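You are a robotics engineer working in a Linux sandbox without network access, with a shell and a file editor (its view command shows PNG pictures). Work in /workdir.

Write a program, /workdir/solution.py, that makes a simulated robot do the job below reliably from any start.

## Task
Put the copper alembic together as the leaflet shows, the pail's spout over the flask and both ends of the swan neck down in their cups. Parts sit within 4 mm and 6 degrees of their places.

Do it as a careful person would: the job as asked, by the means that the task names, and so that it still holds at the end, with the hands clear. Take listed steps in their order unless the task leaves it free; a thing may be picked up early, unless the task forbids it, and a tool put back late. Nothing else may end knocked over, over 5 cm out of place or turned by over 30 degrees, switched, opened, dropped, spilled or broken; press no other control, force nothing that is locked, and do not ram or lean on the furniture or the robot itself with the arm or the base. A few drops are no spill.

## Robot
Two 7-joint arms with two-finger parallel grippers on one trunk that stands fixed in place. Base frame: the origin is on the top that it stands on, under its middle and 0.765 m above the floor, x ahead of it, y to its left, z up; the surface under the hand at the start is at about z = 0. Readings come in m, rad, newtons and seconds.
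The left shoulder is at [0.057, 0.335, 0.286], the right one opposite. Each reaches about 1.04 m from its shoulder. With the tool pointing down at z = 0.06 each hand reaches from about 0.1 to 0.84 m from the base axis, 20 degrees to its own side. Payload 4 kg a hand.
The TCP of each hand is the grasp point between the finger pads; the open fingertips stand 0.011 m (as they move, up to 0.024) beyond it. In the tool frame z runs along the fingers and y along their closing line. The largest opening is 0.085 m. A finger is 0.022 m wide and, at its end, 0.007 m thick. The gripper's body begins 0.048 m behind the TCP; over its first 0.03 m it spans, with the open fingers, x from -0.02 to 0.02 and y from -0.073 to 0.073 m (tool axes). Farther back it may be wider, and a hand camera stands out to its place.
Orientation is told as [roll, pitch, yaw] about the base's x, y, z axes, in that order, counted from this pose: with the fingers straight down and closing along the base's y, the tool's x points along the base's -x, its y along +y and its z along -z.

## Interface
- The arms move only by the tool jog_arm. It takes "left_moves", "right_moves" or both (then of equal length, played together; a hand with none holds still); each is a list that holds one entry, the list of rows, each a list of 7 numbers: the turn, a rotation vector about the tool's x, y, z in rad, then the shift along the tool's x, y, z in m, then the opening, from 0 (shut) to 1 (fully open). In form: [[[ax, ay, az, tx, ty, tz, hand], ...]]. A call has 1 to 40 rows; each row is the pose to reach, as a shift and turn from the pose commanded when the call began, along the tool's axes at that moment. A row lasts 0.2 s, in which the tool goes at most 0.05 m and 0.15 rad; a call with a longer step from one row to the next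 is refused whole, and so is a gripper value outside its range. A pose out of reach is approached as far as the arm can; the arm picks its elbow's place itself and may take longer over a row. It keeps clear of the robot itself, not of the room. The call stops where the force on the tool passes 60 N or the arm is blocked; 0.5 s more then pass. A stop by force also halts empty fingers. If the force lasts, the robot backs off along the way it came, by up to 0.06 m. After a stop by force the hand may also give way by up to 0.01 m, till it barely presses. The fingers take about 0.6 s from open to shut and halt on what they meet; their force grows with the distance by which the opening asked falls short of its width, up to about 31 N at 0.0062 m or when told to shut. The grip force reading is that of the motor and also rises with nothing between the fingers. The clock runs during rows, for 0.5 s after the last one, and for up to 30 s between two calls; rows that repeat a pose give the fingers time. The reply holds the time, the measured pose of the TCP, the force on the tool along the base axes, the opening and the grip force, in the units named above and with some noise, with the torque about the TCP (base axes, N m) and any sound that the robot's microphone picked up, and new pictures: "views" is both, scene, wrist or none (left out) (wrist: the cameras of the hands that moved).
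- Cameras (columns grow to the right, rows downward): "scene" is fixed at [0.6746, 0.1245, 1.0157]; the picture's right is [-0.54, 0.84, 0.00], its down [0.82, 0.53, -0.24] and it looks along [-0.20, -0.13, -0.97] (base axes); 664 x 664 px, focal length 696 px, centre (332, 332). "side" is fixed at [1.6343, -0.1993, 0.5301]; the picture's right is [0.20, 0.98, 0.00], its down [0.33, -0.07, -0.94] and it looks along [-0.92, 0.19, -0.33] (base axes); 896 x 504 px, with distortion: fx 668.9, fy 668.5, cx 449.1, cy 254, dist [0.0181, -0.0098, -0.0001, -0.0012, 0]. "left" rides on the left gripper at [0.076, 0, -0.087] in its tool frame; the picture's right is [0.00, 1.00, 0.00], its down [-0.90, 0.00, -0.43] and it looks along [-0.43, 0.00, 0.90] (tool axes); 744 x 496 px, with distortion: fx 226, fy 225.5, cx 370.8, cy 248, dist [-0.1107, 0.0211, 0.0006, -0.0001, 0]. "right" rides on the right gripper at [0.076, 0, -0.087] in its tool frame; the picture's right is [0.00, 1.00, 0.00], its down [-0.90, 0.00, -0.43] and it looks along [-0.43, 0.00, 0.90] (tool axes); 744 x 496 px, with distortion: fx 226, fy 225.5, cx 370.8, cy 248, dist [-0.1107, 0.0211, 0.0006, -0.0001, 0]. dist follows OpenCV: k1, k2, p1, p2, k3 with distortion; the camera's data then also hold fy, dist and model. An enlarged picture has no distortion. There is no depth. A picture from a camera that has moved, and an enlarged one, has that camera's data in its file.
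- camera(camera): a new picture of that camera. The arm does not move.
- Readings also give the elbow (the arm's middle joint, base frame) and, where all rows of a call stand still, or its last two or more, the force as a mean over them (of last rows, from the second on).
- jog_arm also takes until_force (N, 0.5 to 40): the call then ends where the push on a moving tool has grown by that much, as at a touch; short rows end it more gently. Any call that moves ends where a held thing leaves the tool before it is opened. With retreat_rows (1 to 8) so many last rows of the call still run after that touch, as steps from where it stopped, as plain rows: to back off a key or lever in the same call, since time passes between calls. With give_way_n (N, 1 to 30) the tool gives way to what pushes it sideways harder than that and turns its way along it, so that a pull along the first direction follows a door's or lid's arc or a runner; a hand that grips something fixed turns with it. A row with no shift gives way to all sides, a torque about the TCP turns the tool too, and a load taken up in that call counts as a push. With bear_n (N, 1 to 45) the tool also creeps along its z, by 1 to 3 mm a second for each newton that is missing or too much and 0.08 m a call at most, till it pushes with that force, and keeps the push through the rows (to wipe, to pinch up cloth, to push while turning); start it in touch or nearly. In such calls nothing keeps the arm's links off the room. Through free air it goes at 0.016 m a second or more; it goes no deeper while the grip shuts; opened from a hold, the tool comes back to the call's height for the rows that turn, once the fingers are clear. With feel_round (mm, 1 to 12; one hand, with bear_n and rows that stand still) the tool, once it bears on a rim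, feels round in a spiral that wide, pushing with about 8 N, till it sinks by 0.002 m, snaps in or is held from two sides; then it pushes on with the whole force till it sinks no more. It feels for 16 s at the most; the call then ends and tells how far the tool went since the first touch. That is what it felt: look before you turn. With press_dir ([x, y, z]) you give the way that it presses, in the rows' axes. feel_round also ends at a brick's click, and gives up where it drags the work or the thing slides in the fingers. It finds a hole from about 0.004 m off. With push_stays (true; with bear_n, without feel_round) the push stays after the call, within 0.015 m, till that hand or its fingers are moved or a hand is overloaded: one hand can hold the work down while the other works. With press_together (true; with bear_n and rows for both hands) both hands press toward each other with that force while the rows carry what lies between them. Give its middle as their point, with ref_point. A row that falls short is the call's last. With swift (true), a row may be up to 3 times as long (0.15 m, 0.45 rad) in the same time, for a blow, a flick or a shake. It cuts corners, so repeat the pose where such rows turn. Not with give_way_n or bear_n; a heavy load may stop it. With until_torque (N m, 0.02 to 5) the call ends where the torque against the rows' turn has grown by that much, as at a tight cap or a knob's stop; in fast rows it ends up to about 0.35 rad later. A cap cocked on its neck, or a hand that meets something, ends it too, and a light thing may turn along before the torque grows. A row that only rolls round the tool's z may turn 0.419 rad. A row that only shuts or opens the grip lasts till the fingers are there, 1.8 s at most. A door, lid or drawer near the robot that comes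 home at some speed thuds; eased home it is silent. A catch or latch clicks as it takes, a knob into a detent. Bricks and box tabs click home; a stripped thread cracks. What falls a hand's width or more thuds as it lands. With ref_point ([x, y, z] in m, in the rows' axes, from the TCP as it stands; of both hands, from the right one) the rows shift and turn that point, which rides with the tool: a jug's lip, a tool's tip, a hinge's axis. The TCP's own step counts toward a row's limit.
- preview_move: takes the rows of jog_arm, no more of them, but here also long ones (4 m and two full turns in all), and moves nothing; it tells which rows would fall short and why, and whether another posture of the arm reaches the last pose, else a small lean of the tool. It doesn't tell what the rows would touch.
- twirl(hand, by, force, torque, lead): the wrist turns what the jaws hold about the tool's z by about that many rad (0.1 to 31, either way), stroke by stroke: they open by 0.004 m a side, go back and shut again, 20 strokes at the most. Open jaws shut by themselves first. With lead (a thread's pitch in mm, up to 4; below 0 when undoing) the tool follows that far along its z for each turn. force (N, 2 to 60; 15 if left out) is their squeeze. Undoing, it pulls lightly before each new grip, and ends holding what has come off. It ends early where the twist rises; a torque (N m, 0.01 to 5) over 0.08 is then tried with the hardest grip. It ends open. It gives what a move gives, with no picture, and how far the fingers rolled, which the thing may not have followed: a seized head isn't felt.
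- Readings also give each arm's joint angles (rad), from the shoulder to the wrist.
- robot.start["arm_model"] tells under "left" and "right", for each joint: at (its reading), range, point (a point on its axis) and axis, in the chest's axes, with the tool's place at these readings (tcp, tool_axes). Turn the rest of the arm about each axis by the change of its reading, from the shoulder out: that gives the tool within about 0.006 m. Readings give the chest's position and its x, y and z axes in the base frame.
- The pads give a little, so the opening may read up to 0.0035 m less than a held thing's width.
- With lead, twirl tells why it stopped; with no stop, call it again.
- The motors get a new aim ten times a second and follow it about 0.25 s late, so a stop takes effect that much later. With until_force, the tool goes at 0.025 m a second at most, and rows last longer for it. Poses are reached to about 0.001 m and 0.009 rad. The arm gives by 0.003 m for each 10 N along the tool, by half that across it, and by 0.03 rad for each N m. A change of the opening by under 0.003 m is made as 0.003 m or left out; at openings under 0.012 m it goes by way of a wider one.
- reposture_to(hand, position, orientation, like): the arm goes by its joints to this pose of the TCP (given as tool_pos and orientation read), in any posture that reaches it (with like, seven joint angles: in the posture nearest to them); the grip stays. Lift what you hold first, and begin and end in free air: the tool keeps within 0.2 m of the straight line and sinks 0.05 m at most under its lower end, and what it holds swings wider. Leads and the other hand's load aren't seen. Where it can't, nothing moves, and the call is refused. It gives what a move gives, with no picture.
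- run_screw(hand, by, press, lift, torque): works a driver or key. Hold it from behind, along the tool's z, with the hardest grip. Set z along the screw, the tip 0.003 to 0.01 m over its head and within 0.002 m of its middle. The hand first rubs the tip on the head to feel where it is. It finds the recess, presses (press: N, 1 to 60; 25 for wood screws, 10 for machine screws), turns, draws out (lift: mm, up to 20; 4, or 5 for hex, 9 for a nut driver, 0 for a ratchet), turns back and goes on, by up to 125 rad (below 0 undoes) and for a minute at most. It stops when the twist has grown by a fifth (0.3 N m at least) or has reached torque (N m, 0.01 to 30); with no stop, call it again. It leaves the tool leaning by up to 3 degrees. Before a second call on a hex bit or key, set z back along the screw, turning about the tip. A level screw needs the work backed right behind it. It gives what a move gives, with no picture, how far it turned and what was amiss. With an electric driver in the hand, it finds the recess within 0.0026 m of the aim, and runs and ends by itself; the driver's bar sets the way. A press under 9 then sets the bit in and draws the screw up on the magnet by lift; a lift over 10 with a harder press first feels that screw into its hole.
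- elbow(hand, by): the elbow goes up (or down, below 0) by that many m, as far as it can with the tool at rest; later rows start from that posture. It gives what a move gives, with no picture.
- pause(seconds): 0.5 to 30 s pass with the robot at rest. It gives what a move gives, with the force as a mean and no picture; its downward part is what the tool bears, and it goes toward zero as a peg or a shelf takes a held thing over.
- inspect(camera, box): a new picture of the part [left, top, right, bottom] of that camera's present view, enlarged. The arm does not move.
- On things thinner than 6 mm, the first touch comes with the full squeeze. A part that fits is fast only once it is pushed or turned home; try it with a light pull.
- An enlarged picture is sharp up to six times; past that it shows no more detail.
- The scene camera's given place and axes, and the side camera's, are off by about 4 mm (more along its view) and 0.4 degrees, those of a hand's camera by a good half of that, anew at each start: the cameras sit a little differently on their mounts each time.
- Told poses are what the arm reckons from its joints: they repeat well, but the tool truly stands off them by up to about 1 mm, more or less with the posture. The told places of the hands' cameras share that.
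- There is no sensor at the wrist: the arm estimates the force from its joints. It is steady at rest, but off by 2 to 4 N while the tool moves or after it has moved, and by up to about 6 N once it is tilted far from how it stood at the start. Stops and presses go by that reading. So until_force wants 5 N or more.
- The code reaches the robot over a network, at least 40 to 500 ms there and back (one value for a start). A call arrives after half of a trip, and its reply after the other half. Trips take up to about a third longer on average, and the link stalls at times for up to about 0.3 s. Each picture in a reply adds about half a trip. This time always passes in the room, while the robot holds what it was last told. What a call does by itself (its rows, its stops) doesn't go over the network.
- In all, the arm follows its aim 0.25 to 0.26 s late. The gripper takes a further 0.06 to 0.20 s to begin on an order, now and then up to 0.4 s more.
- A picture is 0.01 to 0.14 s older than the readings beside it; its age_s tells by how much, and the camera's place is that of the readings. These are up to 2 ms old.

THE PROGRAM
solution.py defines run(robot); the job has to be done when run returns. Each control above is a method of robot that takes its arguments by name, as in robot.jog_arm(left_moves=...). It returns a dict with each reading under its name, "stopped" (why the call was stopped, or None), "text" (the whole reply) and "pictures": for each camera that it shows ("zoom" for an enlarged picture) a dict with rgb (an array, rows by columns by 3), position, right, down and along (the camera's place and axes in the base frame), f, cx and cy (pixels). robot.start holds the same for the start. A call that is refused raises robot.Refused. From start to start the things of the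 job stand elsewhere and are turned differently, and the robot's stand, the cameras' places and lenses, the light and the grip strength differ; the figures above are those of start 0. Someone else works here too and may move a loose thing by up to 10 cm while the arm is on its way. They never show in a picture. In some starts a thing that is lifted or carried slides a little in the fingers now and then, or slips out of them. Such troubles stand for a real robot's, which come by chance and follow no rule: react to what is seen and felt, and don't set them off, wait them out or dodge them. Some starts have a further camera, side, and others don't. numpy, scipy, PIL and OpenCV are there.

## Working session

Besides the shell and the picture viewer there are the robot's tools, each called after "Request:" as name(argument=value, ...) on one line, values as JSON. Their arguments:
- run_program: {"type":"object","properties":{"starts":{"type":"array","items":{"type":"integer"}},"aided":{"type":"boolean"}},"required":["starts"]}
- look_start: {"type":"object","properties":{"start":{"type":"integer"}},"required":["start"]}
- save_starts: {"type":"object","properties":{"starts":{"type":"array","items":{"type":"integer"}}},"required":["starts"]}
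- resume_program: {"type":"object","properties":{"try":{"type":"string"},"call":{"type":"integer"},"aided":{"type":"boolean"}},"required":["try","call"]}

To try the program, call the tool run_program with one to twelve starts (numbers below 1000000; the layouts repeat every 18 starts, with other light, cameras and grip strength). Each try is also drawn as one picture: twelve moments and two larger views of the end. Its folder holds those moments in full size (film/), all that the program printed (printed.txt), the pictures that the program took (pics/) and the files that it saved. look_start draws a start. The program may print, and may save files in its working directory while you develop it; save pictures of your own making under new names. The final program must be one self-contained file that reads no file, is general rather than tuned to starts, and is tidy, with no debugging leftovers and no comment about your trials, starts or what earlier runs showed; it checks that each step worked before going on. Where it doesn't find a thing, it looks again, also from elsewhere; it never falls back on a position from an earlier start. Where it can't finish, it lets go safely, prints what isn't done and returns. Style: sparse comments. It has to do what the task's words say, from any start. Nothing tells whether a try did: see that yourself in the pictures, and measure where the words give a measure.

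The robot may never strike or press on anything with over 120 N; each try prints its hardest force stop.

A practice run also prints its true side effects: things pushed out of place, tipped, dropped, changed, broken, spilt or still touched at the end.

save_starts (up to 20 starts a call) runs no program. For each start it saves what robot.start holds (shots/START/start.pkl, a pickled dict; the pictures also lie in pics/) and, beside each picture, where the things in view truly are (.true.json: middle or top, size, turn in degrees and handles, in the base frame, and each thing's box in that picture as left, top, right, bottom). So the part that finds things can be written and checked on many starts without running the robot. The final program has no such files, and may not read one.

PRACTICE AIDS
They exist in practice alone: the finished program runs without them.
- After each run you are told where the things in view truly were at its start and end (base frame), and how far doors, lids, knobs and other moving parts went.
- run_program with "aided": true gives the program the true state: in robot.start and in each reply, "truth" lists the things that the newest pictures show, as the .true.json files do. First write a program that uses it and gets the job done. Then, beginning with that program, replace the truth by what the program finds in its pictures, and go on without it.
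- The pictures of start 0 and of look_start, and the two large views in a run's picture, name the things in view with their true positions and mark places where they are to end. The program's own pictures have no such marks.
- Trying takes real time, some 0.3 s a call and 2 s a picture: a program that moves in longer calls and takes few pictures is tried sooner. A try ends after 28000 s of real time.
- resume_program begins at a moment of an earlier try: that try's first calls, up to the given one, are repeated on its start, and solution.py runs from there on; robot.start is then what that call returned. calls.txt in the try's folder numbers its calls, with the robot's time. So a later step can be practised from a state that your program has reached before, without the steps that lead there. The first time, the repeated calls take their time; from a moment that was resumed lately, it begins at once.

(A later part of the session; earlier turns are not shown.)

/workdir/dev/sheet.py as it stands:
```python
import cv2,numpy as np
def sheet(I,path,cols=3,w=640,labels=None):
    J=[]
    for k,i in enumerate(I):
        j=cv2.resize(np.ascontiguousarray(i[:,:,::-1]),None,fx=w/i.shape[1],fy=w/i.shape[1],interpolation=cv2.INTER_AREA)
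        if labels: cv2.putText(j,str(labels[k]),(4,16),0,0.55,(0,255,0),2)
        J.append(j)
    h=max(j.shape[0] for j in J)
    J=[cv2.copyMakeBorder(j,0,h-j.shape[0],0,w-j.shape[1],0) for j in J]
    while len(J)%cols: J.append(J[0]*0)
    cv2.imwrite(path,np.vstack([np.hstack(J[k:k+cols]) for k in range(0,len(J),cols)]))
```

Request:
run_program(starts=[122,123,124,125,126,127,128,129,130,131])

```text
start 122: the program ran to its end; ended at 667 s after 299 calls; force stops 0; side effects: none; picture: runs/039_start122/film.png
truly, at the start (base frame, m): alembic stand middle [0.472, -0.087, 0.049], turned 138.0 degrees; spirit burner middle [0.867, -0.15, 0.028], turned 134.0 degrees; onion helmet middle [0.643, -0.199, 0.042], turned 134.0 degrees; iron brazier ring middle [0.622, -0.043, 0.029], turned -67.0 degrees; lavender column middle [0.703, -0.286, 0.038], turned 134.0 degrees; copper boiler middle [0.786, -0.214, 0.052], turned 134.0 degrees; swan neck middle [0.3, 0.092, 0.075], turned 136.0 degrees; brass sieve middle [0.701, 0.046, 0.015], turned -105.0 degrees; cooling coil middle [0.375, 0.124, 0.061], turned -70.0 degrees; cooling pail middle [0.437, 0.24, 0.046], turned 111.0 degrees; blue glass flask middle [0.294, 0.254, 0.036], turned 17.0 degrees; alembic leaflet middle [0.305, -0.239, 0.133], turned 128.0 degrees; alembic part tray middle [0.366, 0.203, 0.043], turned 136.0 degrees; flower bunch middle [0.606, -0.491, 0.254], turned 45.0 degrees; flower jug middle [0.633, -0.493, 0.101], turned -5.0 degrees; alembic part tray middle [0.76, -0.183, 0.007], turned 134.0 degrees
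truly, at the end (base frame, m): alembic stand middle [0.472, -0.087, 0.049], turned 138.0 degrees; spirit burner middle [0.523, -0.132, 0.038], turned 166.0 degrees; onion helmet middle [0.523, -0.132, 0.229], turned 136.0 degrees; iron brazier ring middle [0.523, -0.132, 0.047], turned -102.0 degrees; lavender column middle [0.523, -0.132, 0.175], turned 121.0 degrees; copper boiler middle [0.523, -0.132, 0.111], turned 137.0 degrees; swan neck middle [0.482, -0.095, 0.251], turned 138.0 degrees; brass sieve middle [0.523, -0.133, 0.148], turned -103.0 degrees; cooling coil middle [0.44, -0.059, 0.147], turned 138.0 degrees; cooling pail middle [0.428, -0.048, 0.13], turned 139.0 degrees; blue glass flask middle [0.397, -0.019, 0.046], turned 94.0 degrees; alembic leaflet middle [0.305, -0.239, 0.133], turned 128.0 degrees; flower bunch middle [0.606, -0.491, 0.254], turned 45.0 degrees; alembic part tray middle [0.366, 0.203, 0.043], turned 136.0 degrees
truly, parts that move: giftbox right inner wall turns from 90 (shut) to 0 (open) degrees: 0 at the start, 0 to 0 on the way, 0 at the end
The alembic is put together.

start 123: the program ran to its end; ended at 781 s after 345 calls; force stops 0; side effects: none; picture: runs/039_start123/film.png
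truly, at the start (base frame, m): alembic stand middle [0.482, -0.069, 0.049], turned 137.0 degrees; spirit burner middle [0.636, -0.057, 0.02], turned 82.0 degrees; onion helmet middle [0.643, -0.199, 0.042], turned 134.0 degrees; iron brazier ring middle [0.703, 0.018, 0.029], turned -150.0 degrees; lavender column middle [0.703, -0.286, 0.038], turned 134.0 degrees; copper boiler middle [0.786, -0.214, 0.052], turned 134.0 degrees; swan neck middle [0.31, 0.105, 0.075], turned 134.0 degrees; brass sieve middle [0.715, -0.129, 0.023], turned 134.0 degrees; cooling coil middle [0.395, 0.142, 0.061], turned -36.0 degrees; cooling pail middle [0.446, 0.278, 0.046], turned 143.0 degrees; blue glass flask middle [0.294, 0.264, 0.036], turned -99.0 degrees; flower bunch middle [0.606, -0.491, 0.254], turned 45.0 degrees; alembic part tray middle [0.379, 0.213, 0.043], turned 134.0 degrees; flower jug middle [0.633, -0.493, 0.101], turned -5.0 degrees; teapot lid middle [0.71, -0.831, 0.146], turned 45.0 degrees; teapot middle [0.715, -0.827, 0.074], turned 41.0 degrees
truly, at the end (base frame, m): alembic stand middle [0.482, -0.069, 0.049], turned 137.0 degrees; spirit burner middle [0.531, -0.116, 0.038], turned 84.0 degrees; onion helmet middle [0.532, -0.114, 0.229], turned 136.0 degrees; iron brazier ring middle [0.531, -0.116, 0.047], turned -163.0 degrees; lavender column middle [0.532, -0.115, 0.175], turned 121.0 degrees; copper boiler middle [0.531, -0.115, 0.111], turned 136.0 degrees; swan neck middle [0.49, -0.077, 0.251], turned 138.0 degrees; brass sieve middle [0.531, -0.116, 0.148], turned 133.0 degrees; cooling coil middle [0.449, -0.04, 0.147], turned 137.0 degrees; cooling pail middle [0.438, -0.029, 0.13], turned 137.0 degrees; blue glass flask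 middle [0.407, 0.0, 0.046], turned -23.0 degrees; alembic leaflet middle [0.31, -0.254, 0.133], turned 142.0 degrees; flower bunch middle [0.606, -0.491, 0.254], turned 45.0 degrees; alembic part tray middle [0.379, 0.214, 0.043], turned 134.0 degrees
Setback: the sieve is not where it was.
The alembic is put together.

start 124: the program ran to its end; ended at 1380 s after 564 calls; force stops 0; side effects: none; picture: runs/039_start124/film.png
truly, at the start (base frame, m): alembic stand middle [0.499, -0.049, 0.049], turned 134.0 degrees; spirit burner middle [0.733, 0.055, 0.02], turned -178.0 degrees; onion helmet middle [0.678, -0.163, 0.042], turned 134.0 degrees; iron brazier ring middle [0.88, -0.085, 0.037], turned -124.0 degrees; lavender column middle [0.754, -0.257, 0.038], turned 67.0 degrees; copper boiler middle [0.821, -0.179, 0.052], turned 134.0 degrees; swan neck middle [0.345, 0.141, 0.075], turned 134.0 degrees; brass sieve middle [0.656, -0.007, 0.015], turned -57.0 degrees; cooling coil middle [0.44, 0.185, 0.061], turned -137.0 degrees; cooling pail middle [0.429, 0.345, 0.046], turned -107.0 degrees; blue glass flask middle [0.334, 0.264, 0.036], turned 110.0 degrees; alembic leaflet middle [0.359, -0.21, 0.133], turned 133.0 degrees; alembic part tray middle [0.414, 0.249, 0.043], turned 134.0 degrees; flower bunch middle [0.641, -0.456, 0.254], turned 45.0 degrees; flower jug middle [0.668, -0.458, 0.101], turned -5.0 degrees
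truly, at the end (base frame, m): alembic stand middle [0.499, -0.049, 0.049], turned 134.0 degrees; spirit burner middle [0.547, -0.098, 0.038], turned -179.0 degrees; onion helmet middle [0.548, -0.097, 0.229], turned 125.0 degrees; iron brazier ring middle [0.547, -0.098, 0.047], turned -166.0 degrees; lavender column middle [0.548, -0.097, 0.175], turned 70.0 degrees; copper boiler middle [0.547, -0.098, 0.111], turned 148.0 degrees; swan neck middle [0.509, -0.058, 0.251], turned 136.0 degrees; brass sieve middle [0.547, -0.097, 0.148], turned -41.0 degrees; cooling coil middle [0.469, -0.018, 0.147], turned 135.0 degrees; cooling pail middle [0.458, -0.006, 0.13], turned 134.0 degrees; blue glass flask middle [0.429, 0.024, 0.046], turned 109.0 degrees; alembic leaflet middle [0.359, -0.21, 0.133], turned 133.0 degrees; alembic part tray middle [0.414, 0.249, 0.043], turned 134.0 degrees; flower bunch middle [0.641, -0.456, 0.254], turned 45.0 degrees
Setback: the right arm did not arrive (stopped in row 10 (right hand): the held thing left the tool; the commanded pose is now the measured one).
Setback: the sieve is not where it was.
Setback: the right arm did not arrive (stopped in row 6 (right hand): the held thing left the tool; the commanded pose is now the measured one).
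Setback: the right arm did not arrive (stopped in row 9 (right hand): the held thing left the tool; the commanded pose is now the measured one).
The alembic is put together.

start 125: the program ran to its end; ended at 724 s after 303 calls; force stops 0; side effects: none; picture: runs/039_start125/film.png
truly, at the start (base frame, m): alembic stand middle [0.453, -0.036, 0.049], turned 132.0 degrees; spirit burner middle [0.832, -0.115, 0.028], turned 134.0 degrees; onion helmet middle [0.608, -0.163, 0.042], turned 134.0 degrees; iron brazier ring middle [0.716, -0.053, 0.037], turned -25.0 degrees; lavender column middle [0.668, -0.251, 0.038], turned 134.0 degrees; copper boiler middle [0.75, -0.179, 0.052], turned 134.0 degrees; swan neck middle [0.261, 0.128, 0.075], turned 134.0 degrees; brass sieve middle [0.7, 0.077, 0.015], turned 13.0 degrees; cooling coil middle [0.406, 0.226, 0.061], turned -40.0 degrees; cooling pail middle [0.316, 0.341, 0.046], turned 131.0 degrees; blue glass flask middle [0.444, 0.286, 0.036], turned -1.0 degrees; alembic leaflet middle [0.258, -0.225, 0.133], turned 139.0 degrees; alembic part tray middle [0.33, 0.237, 0.043], turned 134.0 degrees; flower bunch middle [0.57, -0.456, 0.254], turned 45.0 degrees; alembic part tray middle [0.725, -0.148, 0.007], turned 134.0 degrees; flower jug middle [0.598, -0.458, 0.101], turned -5.0 degrees
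truly, at the end (base frame, m): alembic stand middle [0.453, -0.036, 0.049], turned 132.0 degrees; spirit burner middle [0.5, -0.086, 0.038], turned 176.0 degrees; onion helmet middle [0.502, -0.085, 0.229], turned 132.0 degrees; iron brazier ring middle [0.5, -0.086, 0.047], turned -48.0 degrees; lavender column middle [0.501, -0.085, 0.175], turned 131.0 degrees; copper boiler middle [0.501, -0.086, 0.111], turned 146.0 degrees; swan neck middle [0.464, -0.045, 0.251], turned 134.0 degrees; brass sieve middle [0.501, -0.086, 0.148], turned 11.0 degrees; cooling coil middle [0.425, -0.004, 0.147], turned 132.0 degrees; cooling pail middle [0.414, 0.008, 0.13], turned 132.0 degrees; blue glass flask middle [0.385, 0.039, 0.046], turned 11.0 degrees; alembic leaflet middle [0.258, -0.225, 0.133], turned 139.0 degrees; flower bunch middle [0.57, -0.456, 0.254], turned 45.0 degrees; alembic part tray middle [0.33, 0.237, 0.043], turned 134.0 degrees
The alembic is put together.

start 126: the program ran to its end; ended at 827 s after 355 calls; force stops 0; side effects: none; picture: runs/039_start126/film.png
truly, at the start (base frame, m): alembic stand middle [0.459, -0.029, 0.049], turned 134.0 degrees; spirit burner middle [0.832, -0.115, 0.028], turned 134.0 degrees; onion helmet middle [0.608, -0.163, 0.042], turned 134.0 degrees; iron brazier ring middle [0.607, 0.017, 0.029], turned -163.0 degrees; lavender column middle [0.668, -0.251, 0.038], turned 134.0 degrees; copper boiler middle [0.75, -0.179, 0.052], turned 134.0 degrees; swan neck middle [0.274, 0.141, 0.075], turned 134.0 degrees; brass sieve middle [0.702, 0.076, 0.015], turned -84.0 degrees; cooling coil middle [0.338, 0.187, 0.061], turned 111.0 degrees; cooling pail middle [0.418, 0.312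, 0.046], turned 152.0 degrees; blue glass flask middle [0.292, 0.291, 0.036], turned -31.0 degrees; flower bunch middle [0.57, -0.456, 0.254], turned 45.0 degrees; alembic part tray middle [0.344, 0.249, 0.043], turned 134.0 degrees; flower jug middle [0.598, -0.458, 0.101], turned -5.0 degrees; teapot lid middle [0.675, -0.796, 0.146], turned 45.0 degrees; teapot middle [0.68, -0.791, 0.074], turned 41.0 degrees
truly, at the end (base frame, m): alembic stand middle [0.459, -0.029, 0.049], turned 134.0 degrees; spirit burner middle [0.506, -0.078, 0.038], turned 117.0 degrees; onion helmet middle [0.505, -0.079, 0.229], turned 133.0 degrees; iron brazier ring middle [0.506, -0.079, 0.047], turned -167.0 degrees; lavender column middle [0.505, -0.079, 0.175], turned 132.0 degrees; copper boiler middle [0.505, -0.079, 0.111], turned 132.0 degrees; swan neck middle [0.466, -0.039, 0.251], turned 133.0 degrees; brass sieve middle [0.504, -0.08, 0.148], turned -86.0 degrees; cooling coil middle [0.428, 0.001, 0.147], turned 134.0 degrees; cooling pail middle [0.418, 0.013, 0.13], turned 133.0 degrees; blue glass flask middle [0.389, 0.045, 0.046], turned 58.0 degrees; alembic leaflet middle [0.279, -0.218, 0.133], turned 137.0 degrees; flower bunch middle [0.57, -0.456, 0.254], turned 45.0 degrees; alembic part tray middle [0.344, 0.249, 0.043], turned 134.0 degrees
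Setback: the hand met something by the pail.
The alembic is put together.

start 127: the program ran to its end; ended at 772 s after 337 calls; force stops 0; side effects: none; picture: runs/039_start127/film.png
truly, at the start (base frame, m): alembic stand middle [0.49, -0.068, 0.049], turned 139.0 degrees; spirit burner middle [0.867, -0.15, 0.028], turned 134.0 degrees; onion helmet middle [0.643, -0.199, 0.042], turned 134.0 degrees; iron brazier ring middle [0.787, -0.074, 0.037], turned 134.0 degrees; lavender column middle [0.72, -0.298, 0.038], turned 71.0 degrees; copper boiler middle [0.786, -0.214, 0.052], turned 134.0 degrees; swan neck middle [0.31, 0.105, 0.075], turned 134.0 degrees; brass sieve middle [0.686, -0.016, 0.015], turned 9.0 degrees; cooling coil middle [0.299, 0.223, 0.061], turned -85.0 degrees; cooling pail middle [0.449, 0.303, 0.046], turned -45.0 degrees; blue glass flask middle [0.465, 0.202, 0.036], turned -150.0 degrees; alembic leaflet middle [0.292, -0.255, 0.133], turned 117.0 degrees; alembic part tray middle [0.379, 0.213, 0.043], turned 134.0 degrees; flower bunch middle [0.606, -0.491, 0.254], turned 45.0 degrees; flower jug middle [0.633, -0.493, 0.101], turned -5.0 degrees
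truly, at the end (base frame, m): alembic stand middle [0.49, -0.068, 0.049], turned 139.0 degrees; spirit burner middle [0.542, -0.112, 0.038], turned 122.0 degrees; onion helmet middle [0.544, -0.111, 0.229], turned 137.0 degrees; iron brazier ring middle [0.543, -0.112, 0.047], turned 138.0 degrees; lavender column middle [0.544, -0.112, 0.175], turned 60.0 degrees; copper boiler middle [0.544, -0.112, 0.111], turned 138.0 degrees; swan neck middle [0.501, -0.076, 0.251], turned 141.0 degrees; brass sieve middle [0.543, -0.112, 0.148], turned 13.0 degrees; cooling coil middle [0.457, -0.04, 0.147], turned 140.0 degrees; cooling pail middle [0.445, -0.029, 0.13], turned 138.0 degrees; blue glass flask middle [0.414, -0.001, 0.046], turned -160.0 degrees; alembic leaflet middle [0.292, -0.255, 0.133], turned 117.0 degrees; flower bunch middle [0.606, -0.491, 0.254], turned 45.0 degrees; alembic part tray middle [0.379, 0.213, 0.043], turned 134.0 degrees
Setback: the helmet is not where it was.
The alembic is put together.

start 128: the program ran to its end; ended at 2793 s after 985 calls; force stops 0; side effects: none; picture: runs/039_start128/film.png
truly, at the start (base frame, m): alembic stand middle [0.44, -0.042, 0.049], turned 135.0 degrees; spirit burner middle [0.749, -0.055, 0.028], turned -175.0 degrees; onion helmet middle [0.623, -0.156, 0.042], turned 133.0 degrees; iron brazier ring middle [0.707, 0.053, 0.029], turned -149.0 degrees; lavender column middle [0.682, -0.244, 0.038], turned 133.0 degrees; copper boiler middle [0.765, -0.174, 0.052], turned 133.0 degrees; swan neck middle [0.276, 0.139, 0.075], turned 134.0 degrees; brass sieve middle [0.591, -0.039, 0.015], turned 126.0 degrees; cooling coil middle [0.283, 0.308, 0.061], turned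 -32.0 degrees; cooling pail middle [0.454, 0.257, 0.046], turned 147.0 degrees; blue glass flask middle [0.358, 0.218, 0.036], turned 154.0 degrees; alembic leaflet middle [0.271, -0.212, 0.133], turned 139.0 degrees; flower bunch middle [0.57, -0.456, 0.254], turned 45.0 degrees; alembic part tray middle [0.345, 0.247, 0.043], turned 134.0 degrees; flower jug middle [0.598, -0.458, 0.101], turned -5.0 degrees
truly, at the end (base frame, m): alembic stand middle [0.44, -0.042, 0.049], turned 135.0 degrees; spirit burner middle [0.488, -0.09, 0.038], turned -177.0 degrees; onion helmet middle [0.489, -0.089, 0.229], turned 137.0 degrees; iron brazier ring middle [0.487, -0.09, 0.047], turned -165.0 degrees; lavender column middle [0.489, -0.09, 0.175], turned 178.0 degrees; copper boiler middle [0.488, -0.09, 0.111], turned 148.0 degrees; swan neck middle [0.293, 0.099, 0.014], turned 150.0 degrees; brass sieve middle [0.488, -0.09, 0.148], turned 124.0 degrees; cooling coil middle [0.219, 0.263, 0.034], turned 135.0 degrees; cooling pail middle [0.398, 0.0, 0.13], turned 135.0 degrees; blue glass flask middle [0.367, 0.031, 0.046], turned 151.0 degrees; alembic leaflet middle [0.271, -0.212, 0.133], turned 139.0 degrees; flower bunch middle [0.57, -0.456, 0.254], turned 45.0 degrees; alembic part tray middle [0.345, 0.247, 0.043], turned 134.0 degrees
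Setback: the right arm did not arrive (stopped in row 6 (right hand): the held thing left the tool; the commanded pose is now the measured one).
Setback: the right arm did not arrive (stopped in row 14 (right hand): the held thing left the tool; the commanded pose is now the measured one).
Setback: the left arm did not arrive (stopped in row 18 (left hand): the held thing left the tool; the commanded pose is now the measured one).
Setback: the coil is not to be seen.
Setback: the left arm did not arrive (stopped in row 6 (left hand): the held thing left the tool; the commanded pose is now the measured one).
Setback: the coil is not in the hand.
Setback: the coil is not in the hand.
Not in place: coil, neck.

start 129: the program ran to its end; ended at 1037 s after 429 calls; force stops 0; side effects: none; picture: runs/039_start129/film.png
truly, at the start (base frame, m): alembic stand middle [0.44, -0.04, 0.049], turned 135.0 degrees; spirit burner middle [0.839, -0.104, 0.028], turned 135.0 degrees; onion helmet middle [0.616, -0.159, 0.042], turned 135.0 degrees; iron brazier ring middle [0.7, 0.096, 0.029], turned -83.0 degrees; lavender column middle [0.679, -0.244, 0.038], turned 135.0 degrees; copper boiler middle [0.759, -0.17, 0.052], turned 135.0 degrees; swan neck middle [0.274, 0.141, 0.075], turned 134.0 degrees; brass sieve middle [0.627, 0.0, 0.015], turned 14.0 degrees; cooling coil middle [0.346, 0.141, 0.061], turned 45.0 degrees; cooling pail middle [0.394, 0.279, 0.046], turned -45.0 degrees; blue glass flask middle [0.31, 0.329, 0.036], turned 115.0 degrees; alembic leaflet middle [0.296, -0.17, 0.133], turned 134.0 degrees; flower bunch middle [0.57, -0.456, 0.254], turned 45.0 degrees; alembic part tray middle [0.344, 0.249, 0.043], turned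 134.0 degrees; flower jug middle [0.598, -0.458, 0.101], turned -5.0 degrees
truly, at the end (base frame, m): alembic stand middle [0.44, -0.04, 0.049], turned 135.0 degrees; spirit burner middle [0.489, -0.088, 0.038], turned 166.0 degrees; onion helmet middle [0.49, -0.087, 0.229], turned 136.0 degrees; iron brazier ring middle [0.489, -0.087, 0.047], turned -105.0 degrees; lavender column middle [0.49, -0.087, 0.175], turned -179.0 degrees; copper boiler middle [0.489, -0.087, 0.111], turned 136.0 degrees; swan neck middle [0.451, -0.048, 0.251], turned 136.0 degrees; brass sieve middle [0.489, -0.087, 0.148], turned 15.0 degrees; cooling coil middle [0.41, -0.009, 0.147], turned 133.0 degrees; cooling pail middle [0.398, 0.002, 0.13], turned 135.0 degrees; blue glass flask middle [0.368, 0.033, 0.046], turned -35.0 degrees; alembic leaflet middle [0.296, -0.17, 0.133], turned 134.0 degrees; flower bunch middle [0.57, -0.456, 0.254], turned 45.0 degrees; alembic part tray middle [0.344, 0.249, 0.043], turned 134.0 degrees
Setback: the sieve is not where it was.
Setback: the left arm did not arrive (stopped in row 5 (left hand): the held thing left the tool; the commanded pose is now the measured one).
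The alembic is put together.

start 130: the program ran to its end; ended at 781 s after 329 calls; force stops 0; side effects: none; picture: runs/039_start130/film.png
truly, at the start (base frame, m): alembic stand middle [0.526, -0.036, 0.049], turned 137.0 degrees; spirit burner middle [0.902, -0.115, 0.028], turned 134.0 degrees; onion helmet middle [0.678, -0.163, 0.042], turned 134.0 degrees; iron brazier ring middle [0.823, -0.039, 0.037], turned 134.0 degrees; lavender column middle [0.739, -0.251, 0.038], turned 134.0 degrees; copper boiler middle [0.821, -0.179, 0.052], turned 134.0 degrees; swan neck middle [0.349, 0.132, 0.075], turned 137.0 degrees; brass sieve middle [0.705, 0.037, 0.015], turned -88.0 degrees; cooling coil middle [0.378, 0.331, 0.061], turned -59.0 degrees; cooling pail middle [0.495, 0.212, 0.046], turned -141.0 degrees; blue glass flask middle [0.33, 0.246, 0.036], turned 29.0 degrees; flower bunch middle [0.641, -0.456, 0.254], turned 45.0 degrees; flower jug middle [0.668, -0.458, 0.101], turned -5.0 degrees; alembic part tray middle [0.413, 0.244, 0.043], turned 137.0 degrees; teapot lid middle [0.746, -0.796, 0.146], turned 45.0 degrees; teapot middle [0.751, -0.791, 0.074], turned 41.0 degrees
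truly, at the end (base frame, m): alembic stand middle [0.526, -0.036, 0.049], turned 137.0 degrees; spirit burner middle [0.576, -0.082, 0.038], turned -164.0 degrees; onion helmet middle [0.576, -0.083, 0.229], turned 135.0 degrees; iron brazier ring middle [0.576, -0.082, 0.047], turned 136.0 degrees; lavender column middle [0.576, -0.083, 0.175], turned 136.0 degrees; copper boiler middle [0.576, -0.082, 0.111], turned 165.0 degrees; swan neck middle [0.535, -0.045, 0.251], turned 137.0 degrees; brass sieve middle [0.576, -0.082, 0.148], turned -117.0 degrees; cooling coil middle [0.494, -0.006, 0.147], turned 137.0 degrees; cooling pail middle [0.482, 0.006, 0.13], turned 137.0 degrees; blue glass flask middle [0.451, 0.035, 0.046], turned 31.0 degrees; alembic leaflet middle [0.337, -0.22, 0.133], turned 130.0 degrees; alembic part tray middle [0.413, 0.244, 0.043], turned 137.0 degrees; flower bunch middle [0.641, -0.456, 0.254], turned 45.0 degrees
The alembic is put together.

start 131: the program ran to its end; ended at 815 s after 360 calls; force stops 0; side effects: none; picture: runs/039_start131/film.png
truly, at the start (base frame, m): alembic stand middle [0.511, -0.04, 0.049], turned 135.0 degrees; spirit burner middle [0.711, 0.032, 0.02], turned 54.0 degrees; onion helmet middle [0.678, -0.163, 0.042], turned 134.0 degrees; iron brazier ring middle [0.823, -0.039, 0.037], turned 134.0 degrees; lavender column middle [0.759, -0.257, 0.038], turned 64.0 degrees; copper boiler middle [0.821, -0.179, 0.052], turned 134.0 degrees; swan neck middle [0.345, 0.141, 0.075], turned 134.0 degrees; brass sieve middle [0.767, 0.089, 0.015], turned 171.0 degrees; cooling coil middle [0.335, 0.228, 0.061], turned -149.0 degrees; cooling pail middle [0.459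, 0.293, 0.046], turned -57.0 degrees; blue glass flask middle [0.364, 0.323, 0.036], turned -104.0 degrees; alembic leaflet middle [0.358, -0.21, 0.133], turned 127.0 degrees; flower bunch middle [0.641, -0.456, 0.254], turned 45.0 degrees; alembic part tray middle [0.414, 0.249, 0.043], turned 134.0 degrees; flower jug middle [0.668, -0.458, 0.101], turned -5.0 degrees; alembic part tray middle [0.795, -0.148, 0.007], turned 134.0 degrees
truly, at the end (base frame, m): alembic stand middle [0.511, -0.04, 0.049], turned 135.0 degrees; spirit burner middle [0.559, -0.088, 0.038], turned 54.0 degrees; onion helmet middle [0.56, -0.087, 0.229], turned 143.0 degrees; iron brazier ring middle [0.559, -0.087, 0.047], turned -165.0 degrees; lavender column middle [0.56, -0.087, 0.175], turned 64.0 degrees; copper boiler middle [0.56, -0.087, 0.111], turned 149.0 degrees; swan neck middle [0.52, -0.049, 0.251], turned 136.0 degrees; brass sieve middle [0.56, -0.087, 0.148], turned 156.0 degrees; cooling coil middle [0.479, -0.009, 0.147], turned 136.0 degrees; cooling pail middle [0.468, 0.003, 0.13], turned 136.0 degrees; blue glass flask middle [0.438, 0.033, 0.046], turned -119.0 degrees; alembic leaflet middle [0.358, -0.21, 0.133], turned 127.0 degrees; alembic part tray middle [0.414, 0.249, 0.043], turned 134.0 degrees; flower bunch middle [0.641, -0.456, 0.254], turned 45.0 degrees
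Setback: the helmet is not where it was.
The alembic is put together.
```

```bash
cd /workdir && for d in runs/039_*; do cp -al $d dev/data/ 2>/dev/null; done; cp -r src dev/src_039; cat dev/s1.py; grep -n -i -E "stop|left the|thud" runs/039_start128/calls.txt | cut -c1-200 | head -30; head -5 runs/039_start128/calls.txt | cut -c1-250; ls runs/039_start128/pics | wc -l; ls runs/039_start128/pics | tail -3
```

```text
import sys,glob,cv2
from sheet import sheet
run,a,b=sys.argv[1],int(sys.argv[2]),int(sys.argv[3])
F=[f for f in sorted(glob.glob(f'/workdir/runs/{run}/pics/*.png')) if a<=int(f.split('/')[-1].split('_')[0])<=b]
sheet([cv2.imread(f)[:,:,::-1] for f in F],'/workdir/view/s1.png',4,330,[f.split('/')[-1][:4] for f in F])
1 1.3 s jog_arm
2 4.1 s jog_arm
3 7.8 s jog_arm
4 12.3 s jog_arm
5 19.7 s reposture_to
418
987_zoom.png
996_zoom.json
996_zoom.png
```

View /workdir/runs/039_start128/film.png

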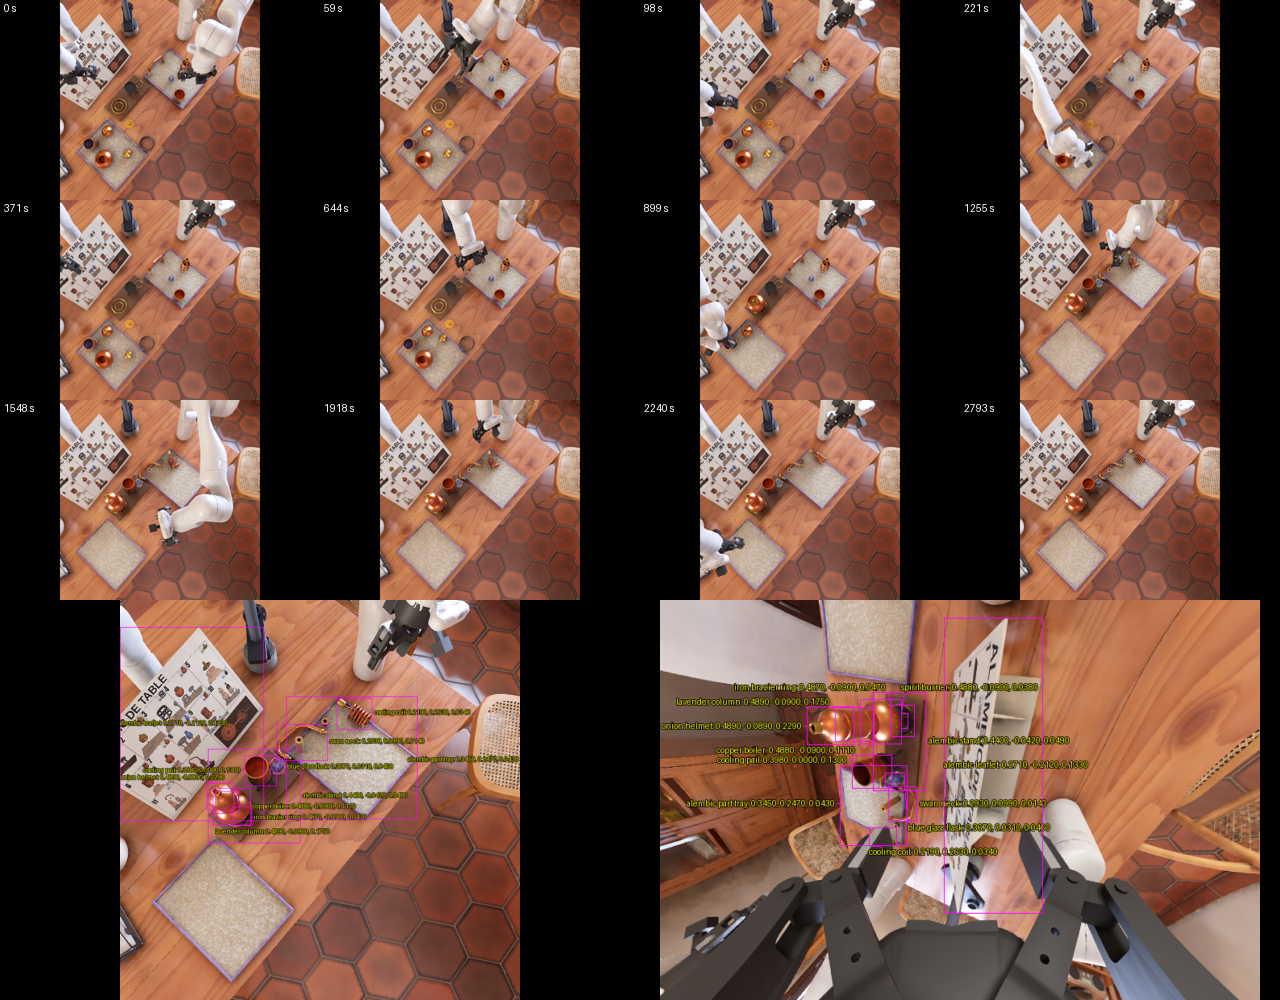

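```bash
cd /workdir && grep -E "inspect" runs/039_start128/calls.txt | awk '$2>1180{printf "%s@%d ", $1,$2}'; echo; ls runs/039_start128/pics/*.png | sed 's/.*\///; s/_.*//' | sort -n | awk '$1>480' | tr '\n' ' '
```

```text
477@1189 490@1221 495@1261 499@1270 508@1292 512@1330 517@1341 524@1359 529@1401 531@1404 545@1434 551@1474 553@1478 557@1484 567@1507 569@1510 579@1537 582@1542 584@1545 586@1548 594@1567 596@1582 600@1589 604@1596 606@1600 609@1606 611@1609 615@1615 625@1638 627@1641 629@1676 631@1679 636@1692 639@1729 642@1734 644@1737 646@1740 654@1759 660@1777 663@1782 666@1787 668@1789 678@1812 682@1828 688@1840 703@1871 711@1918 713@1921 724@1945 732@1997 735@2002 743@2017 746@2023 750@2031 754@2039 761@2054 764@2059 766@2062 768@2065 776@2084 780@2124 786@2141 798@2171 803@2213 805@2216 807@2219 809@2222 817@2240 825@2263 827@2266 834@2283 842@2330 844@2333 855@2357 858@2393 861@2399 875@2432 879@2438 883@2446 887@2453 890@2461 892@2464 894@2467 896@2470 904@2488 908@2527 912@2535 922@2560 931@2612 942@2637 952@2663 956@2703 958@2706 969@2730 972@2767 975@2772 
486 490 494 498 501 504 506 508 515 520 527 540 546 550 559 564 569 576 582 584 598 605 607 611 621 623 633 636 638 641 649 651 655 659 661 664 666 670 681 683 685 687 692 696 699 701 703 711 717 720 723 725 735 740 746 761 770 772 783 791 794 802 806 810 814 821 824 826 828 836 840 848 860 865 867 869 871 880 888 890 897 905 907 918 922 925 939 943 947 951 954 956 958 960 968 973 977 987 996 1007 1018 1022 1024 1035 1038 1041 
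```

```bash
cd /workdir/dev && cat > s2.py <<'E'
import sys,glob,cv2
from sheet import sheet
run,a,b=sys.argv[1],int(sys.argv[2]),int(sys.argv[3])
F=[f for f in sorted(glob.glob(f'/workdir/dev/data/{run}/pics/*.png'),key=lambda f:int(f.split('/')[-1].split('_')[0])) if not f.split('/')[-1].startswith('000')]
C=[l.split() for l in open(f'/workdir/dev/data/{run}/calls.txt')]; C=[c for c in C if c[3] in('inspect','camera')]
assert len(C)==len(F),(len(C),len(F))
S=[(f,c) for f,c in zip(F,C) if a<=int(c[0])<=b]
sheet([cv2.imread(f)[:,:,::-1] for f,c in S],'/workdir/view/s1.png',int(sys.argv[4]) if len(sys.argv)>4 else 6,int(sys.argv[5]) if len(sys.argv)>5 else 260,[c[0] for f,c in S])
E
python s2.py 039_start128 490 600
```

```text
(no output)
```

View /workdir/view/s1.png

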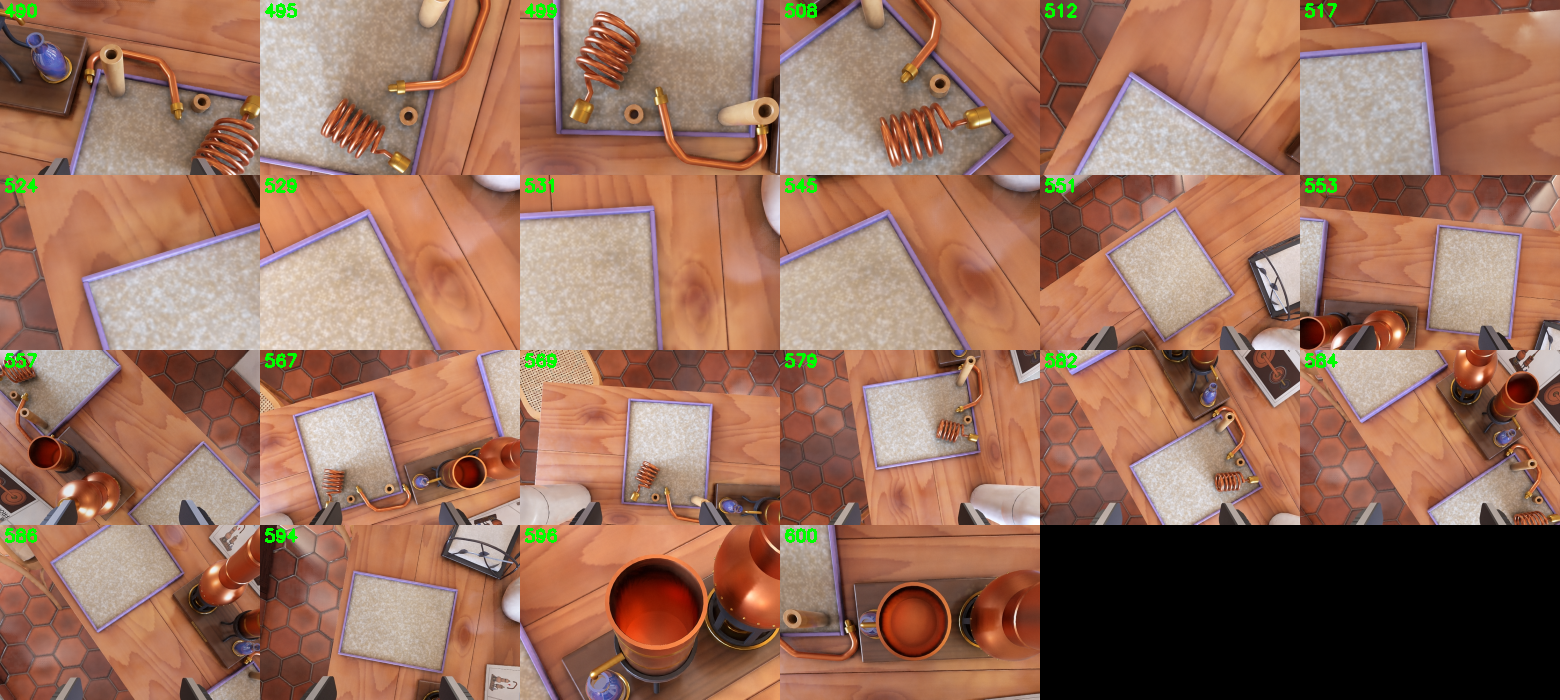

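```bash
cd /workdir/dev && python s2.py 039_start128 604 845 8 200; cp ../view/s1.png ../view/s1a.png; python s2.py 039_start128 846 990 6 260; cp ../view/s1.png ../view/s1b.png; cat ../src/60_find.py
```

```text
# ---------------------------------------------------------------- searching the table

AREA = (0.1, -0.45), (1.02, 0.6)


def disc(radius, step, heights):
    line = step * np.arange(-int(radius / step), int(radius / step) + 1)
    points = np.stack(np.meshgrid(line, line, heights), -1).reshape(-1, 3)
    return points[np.hypot(*points.T[:2]) <= radius]


def plane(low, high, cell, height=0.0):
    return np.dstack(np.meshgrid(*(np.arange(a, b, cell) for a, b in zip(low, high)), [height], indexing="ij"))


class Relief:
    """The edges in several pictures, laid into level planes. They agree at the height of the rim that made them."""

    def __init__(self, views, low, high, cell):
        self.views, self.cell = views, cell
        self.grid = plane(low, high, cell)
        self.layers = {}

    def layer(self, level):
        if level not in self.layers:
            total, count = np.zeros((*self.grid.shape[:2], 2), np.float32), 0.7
            for view in self.views:
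                spots = self.grid + 2 * level * self.cell * UP
                coarse = view.shows(view.project(spots[::8, ::8]), -30)
                if not coarse.any():
                    continue
                part = tuple(slice(max(8 * at.min() - 8, 0), 8 * at.max() + 8) for at in np.nonzero(coarse))
                pixels = view.project(spots[part])
                colours = view.sample(pixels, 0.4 * self.cell * view.focal[0] / view.camera.p[2])
                shown = np.zeros(total.shape[:2], np.float32)
                shown[part] = view.shows(pixels)
                total[part] += grain(colours) * shown[part][..., None]
                count = count + shown
            self.layers[level] = (total / np.atleast_3d(count)).astype(np.float32)
        return self.layers[level]

    def candidates(self, pieces, stances, count):
        """The likeliest places of a thing, each in the best of the stances, with their scores."""
        size = np.array(self.grid.shape[:2])
        best, choice = np.full(size, -1.0, np.float32), np.zeros(size, int)
        edges = rims(pieces, stances[0].R)
        for index, stance in enumerate(stances):
            points, tangents = edges @ stances[0].R @ stance.R.T
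            cells = np.rint((points + stance.p) / self.cell / [1, 1, 2]).astype(int)
            score = np.zeros(size, np.float32)
            for (*shift, level), way in zip(cells, tangents @ [1, 1j, 0]):
                here = tuple(slice(max(-s, 0), n - max(s, 0)) for s, n in zip(shift, size))
                there = tuple(slice(max(s, 0), n + min(s, 0)) for s, n in zip(shift, size))
                score[here] += cv2.transform(self.layer(level)[there], np.array([[(way ** 2).real, -(way ** 2).imag]]))
            score /= len(points)
            choice[score > best] = index
            best = np.maximum(best, score)
        peaks = np.argwhere(best == ndimage.maximum_filter(best, 13))
        peaks = peaks[np.argsort(-best[tuple(peaks.T)])[:count]]
        return [(float(best[i, j]), stances[choice[i, j]].moved(self.grid[i, j])) for i, j in peaks]


def rims(pieces, R, count=120):
    """Level edges of a thing that show from above and around it, with their tangents."""
    found = []
    for angle in np.radians([45, 135, 225, 315]):
        eye = (0.18 * bearing(angle) + 0.42 * UP) @ R
        points, tangents = (np.vstack(x) for x in zip(*(piece.edges(eye, 3 * MM) for piece in pieces)))
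        keep = np.abs(tangents @ R[2]) < 0.7
        keep[keep] = ~hidden(points[keep], eye, [(pieces, Pose())])
        found.append(np.stack([points, tangents])[:, keep] @ R.T)
    found = np.hstack(found)
    return found[:, np.random.default_rng(0).permutation(found.shape[1])[:count]]


def attitudes(name):
    """A part standing, leaning and lying in all directions. Off its rack, the neck rests on both its ends."""
    if name == "neck":
        ways = [np.eye(3)] + [turn([lean, 0, 0]) @ turn([0, -0.5, 0]) for lean in np.radians(range(-120, 121, 15))]
    else:
        ways = [turn([lean, 0, 0]) for lean in np.radians(range(0, 181, 15))]
    for R in ways:
        swing = size_of(name) * (1 if name == "neck" else R[2, 1])
        yield from stances(name, R, np.linspace(0, 2 * np.pi, int(2 * np.pi * swing / (9 * MM)) + 1, False))


def probe(views, pieces, pose, shifts, blur):
    """The best of many shifts of a thing, by its edges in several enlarged pictures."""
    score, count = np.zeros(len(shifts)), 1
    for view in views:
        points, normals, _ = outline(view, pieces, pose, 4 * MM)
        if len(points):
            cells = np.rint(view.project(pose.out(points)) / (3 * MM * view.scale(pose.p)))
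            spread = np.unique(cells @ [1, 1j], return_index=True)[1]
            points, normals = view.camera.into(pose.out(points[spread])), normals[spread]
            x, y, z = np.float32(points.T[:, None]) + np.float32(shifts @ view.camera.R).T[..., None]
            fx, fy, cx, cy = np.float32([*view.focal, *view.centre])
            edges = cv2.remap(view.grain(blur), x / z * fx + cx, y / z * fy + cy, cv2.INTER_NEAREST)
            score += edges.reshape(len(shifts), -1) @ np.complex64((normals @ [1, 1j]) ** 2).view(np.float32)
            count += len(points)
    return Fit(pose.moved(shifts[score.argmax()]), score.max() / count ** 0.75)


def find_flowers(views):
    """Where the leaves in the pictures agree, or None."""
    grid = plane((0.2, -0.8), (1.1, 0.8), 0.01)
    score = np.ones((6, *grid.shape[:2]))
    for view in views:
        red, green, blue = cv2.split(cv2.GaussianBlur(view.rgb.astype(np.float32), (0, 0), 1))
        leaves = cv2.GaussianBlur(np.float32((green > 1.06 * red + 2) & (green > 0.95 * blue)), (0, 0), 4)
        score *= [cv2.remap(leaves, np.float32(view.project(grid + z * UP)), None, cv2.INTER_LINEAR)
                  for z in np.linspace(0.2, 0.3, 6)]
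    score = ndimage.gaussian_filter(score.mean(0), 3)
    weight = np.maximum(score - score.max() / 2, 0)
    return np.tensordot(weight, grid, 2)[:2] / weight.sum() if score.max() > 0.03 else None


def newcomers(earlier, views, known):
    """Places away from the known things with edges that earlier pictures from there lack; the largest first."""
    grid = plane(*AREA, 3 * MM, 0.02)
    total, count = np.zeros(grid.shape[:2]), 0.7
    for old, new in ((old, new) for old in earlier for new in views if apart(old.camera, new.camera)[0] < 0.01):
        was, now = (np.linalg.norm(cv2.morphologyEx(view.sample(view.project(grid)), cv2.MORPH_GRADIENT, None), axis=2)
                    for view in (old, new))
        free = np.ones(new.size[::-1], np.uint8)
        for name, pose in known.items():
            cv2.fillConvexPoly(free, cv2.convexHull(np.int32(new.project(pose.out(skin(name, 8 * MM))))), 0)
        free = cv2.remap(free, np.float32(new.project(grid)), None, cv2.INTER_NEAREST) * old.shows(old.project(grid))
        free = cv2.erode(free, None, iterations=2)
        total, count = total + free * np.clip((now - cv2.dilate(was, None) - 10) / 30, 0, 1), count + free
    score = np.maximum(ndimage.gaussian_filter(total / count, 5) - 0.05, 0)
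    patches, number = ndimage.label(score)
    weights = sorted((score * (patches == patch + 1) for patch in range(number)), key=np.sum, reverse=True)
    return [np.tensordot(weight, grid, 2) / weight.sum() for weight in weights if weight.sum() > 2]


def top_shows(view, name, pose):
    """Whether the top of a part is there. Its foot tells little, as it looks much like the empty socket."""
    points, normals, _ = outline(view, SHAPES[name], pose, MM)
    top, blur = points[:, 2] > 0.65 * height_of(name), max(0.7, 0.2 * MM * view.scale(pose.p))
    return top.any() and agreement(view, view.project(pose.out(points[top]))[None], normals[top], blur).mean() > 0.25


def likeness(views, name, pose):
    """From 0 to 1, how well the colour at a place suits the thing."""
    points = skin(name, 5 * MM)
    points = pose.out(points[np.random.default_rng(0).permutation(len(points))[:150]])
    colours = np.vstack([view.rgb[tuple(pixels[view.shows(pixels)].astype(int).T[::-1])]
                         for view, pixels in ((view, view.project(points)) for view in views)])
    red, green, blue = np.median(np.log(colours + 20.0), 0)
    return np.exp(-np.sum((np.subtract((red - green, blue - green, green), TINTS[name]) / [0.3, 0.25, 0.8]) ** 2))


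class Lead:
    """A place where a thing may stand."""

    def __init__(self, name, pose, score, views):
        self.name, self.pose, self.score = name, pose, score
        self.points = pose.out(skin(name, 8 * MM))
        self.views = [view for view in views if view.shows(view.project(self.points[::5])).mean() > 0.5]
        self.tint = likeness(self.views, name, pose) if self.views else 0.0

    @cached_property
    def merit(self):
        """Fits the thing in each picture by itself, and weighs the evidence."""
        pieces, start = body_of(self.name), self.pose
        size = max(1.0, np.ptp(self.points, axis=0).max() / 0.1)
        freedom = [2 * MM * size] * 2 + [0, 0, 0, 0.05 * (size > 1)]
        fits = [refine([view], pieces, slide(view, pieces, start, 6 * MM * size), freedom, (2 * size, size, 1))
                for view in self.views]
        weights = np.array([fit.seen for fit in fits]) + 1e-6
        evidence = np.array([fit.evidence for fit in fits])
        mean = np.average([np.r_[fit.pose.p, turn_of(fit.pose.R @ start.R.T)] for fit in fits], 0,
                          weights * np.maximum(evidence, 0.01) ** 4)
        self.pose = Pose(mean[:3], turn(mean[3:]) @ start.R)
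        return (self.score + np.average(evidence, 0, weights)) * self.tint ** 0.25
```

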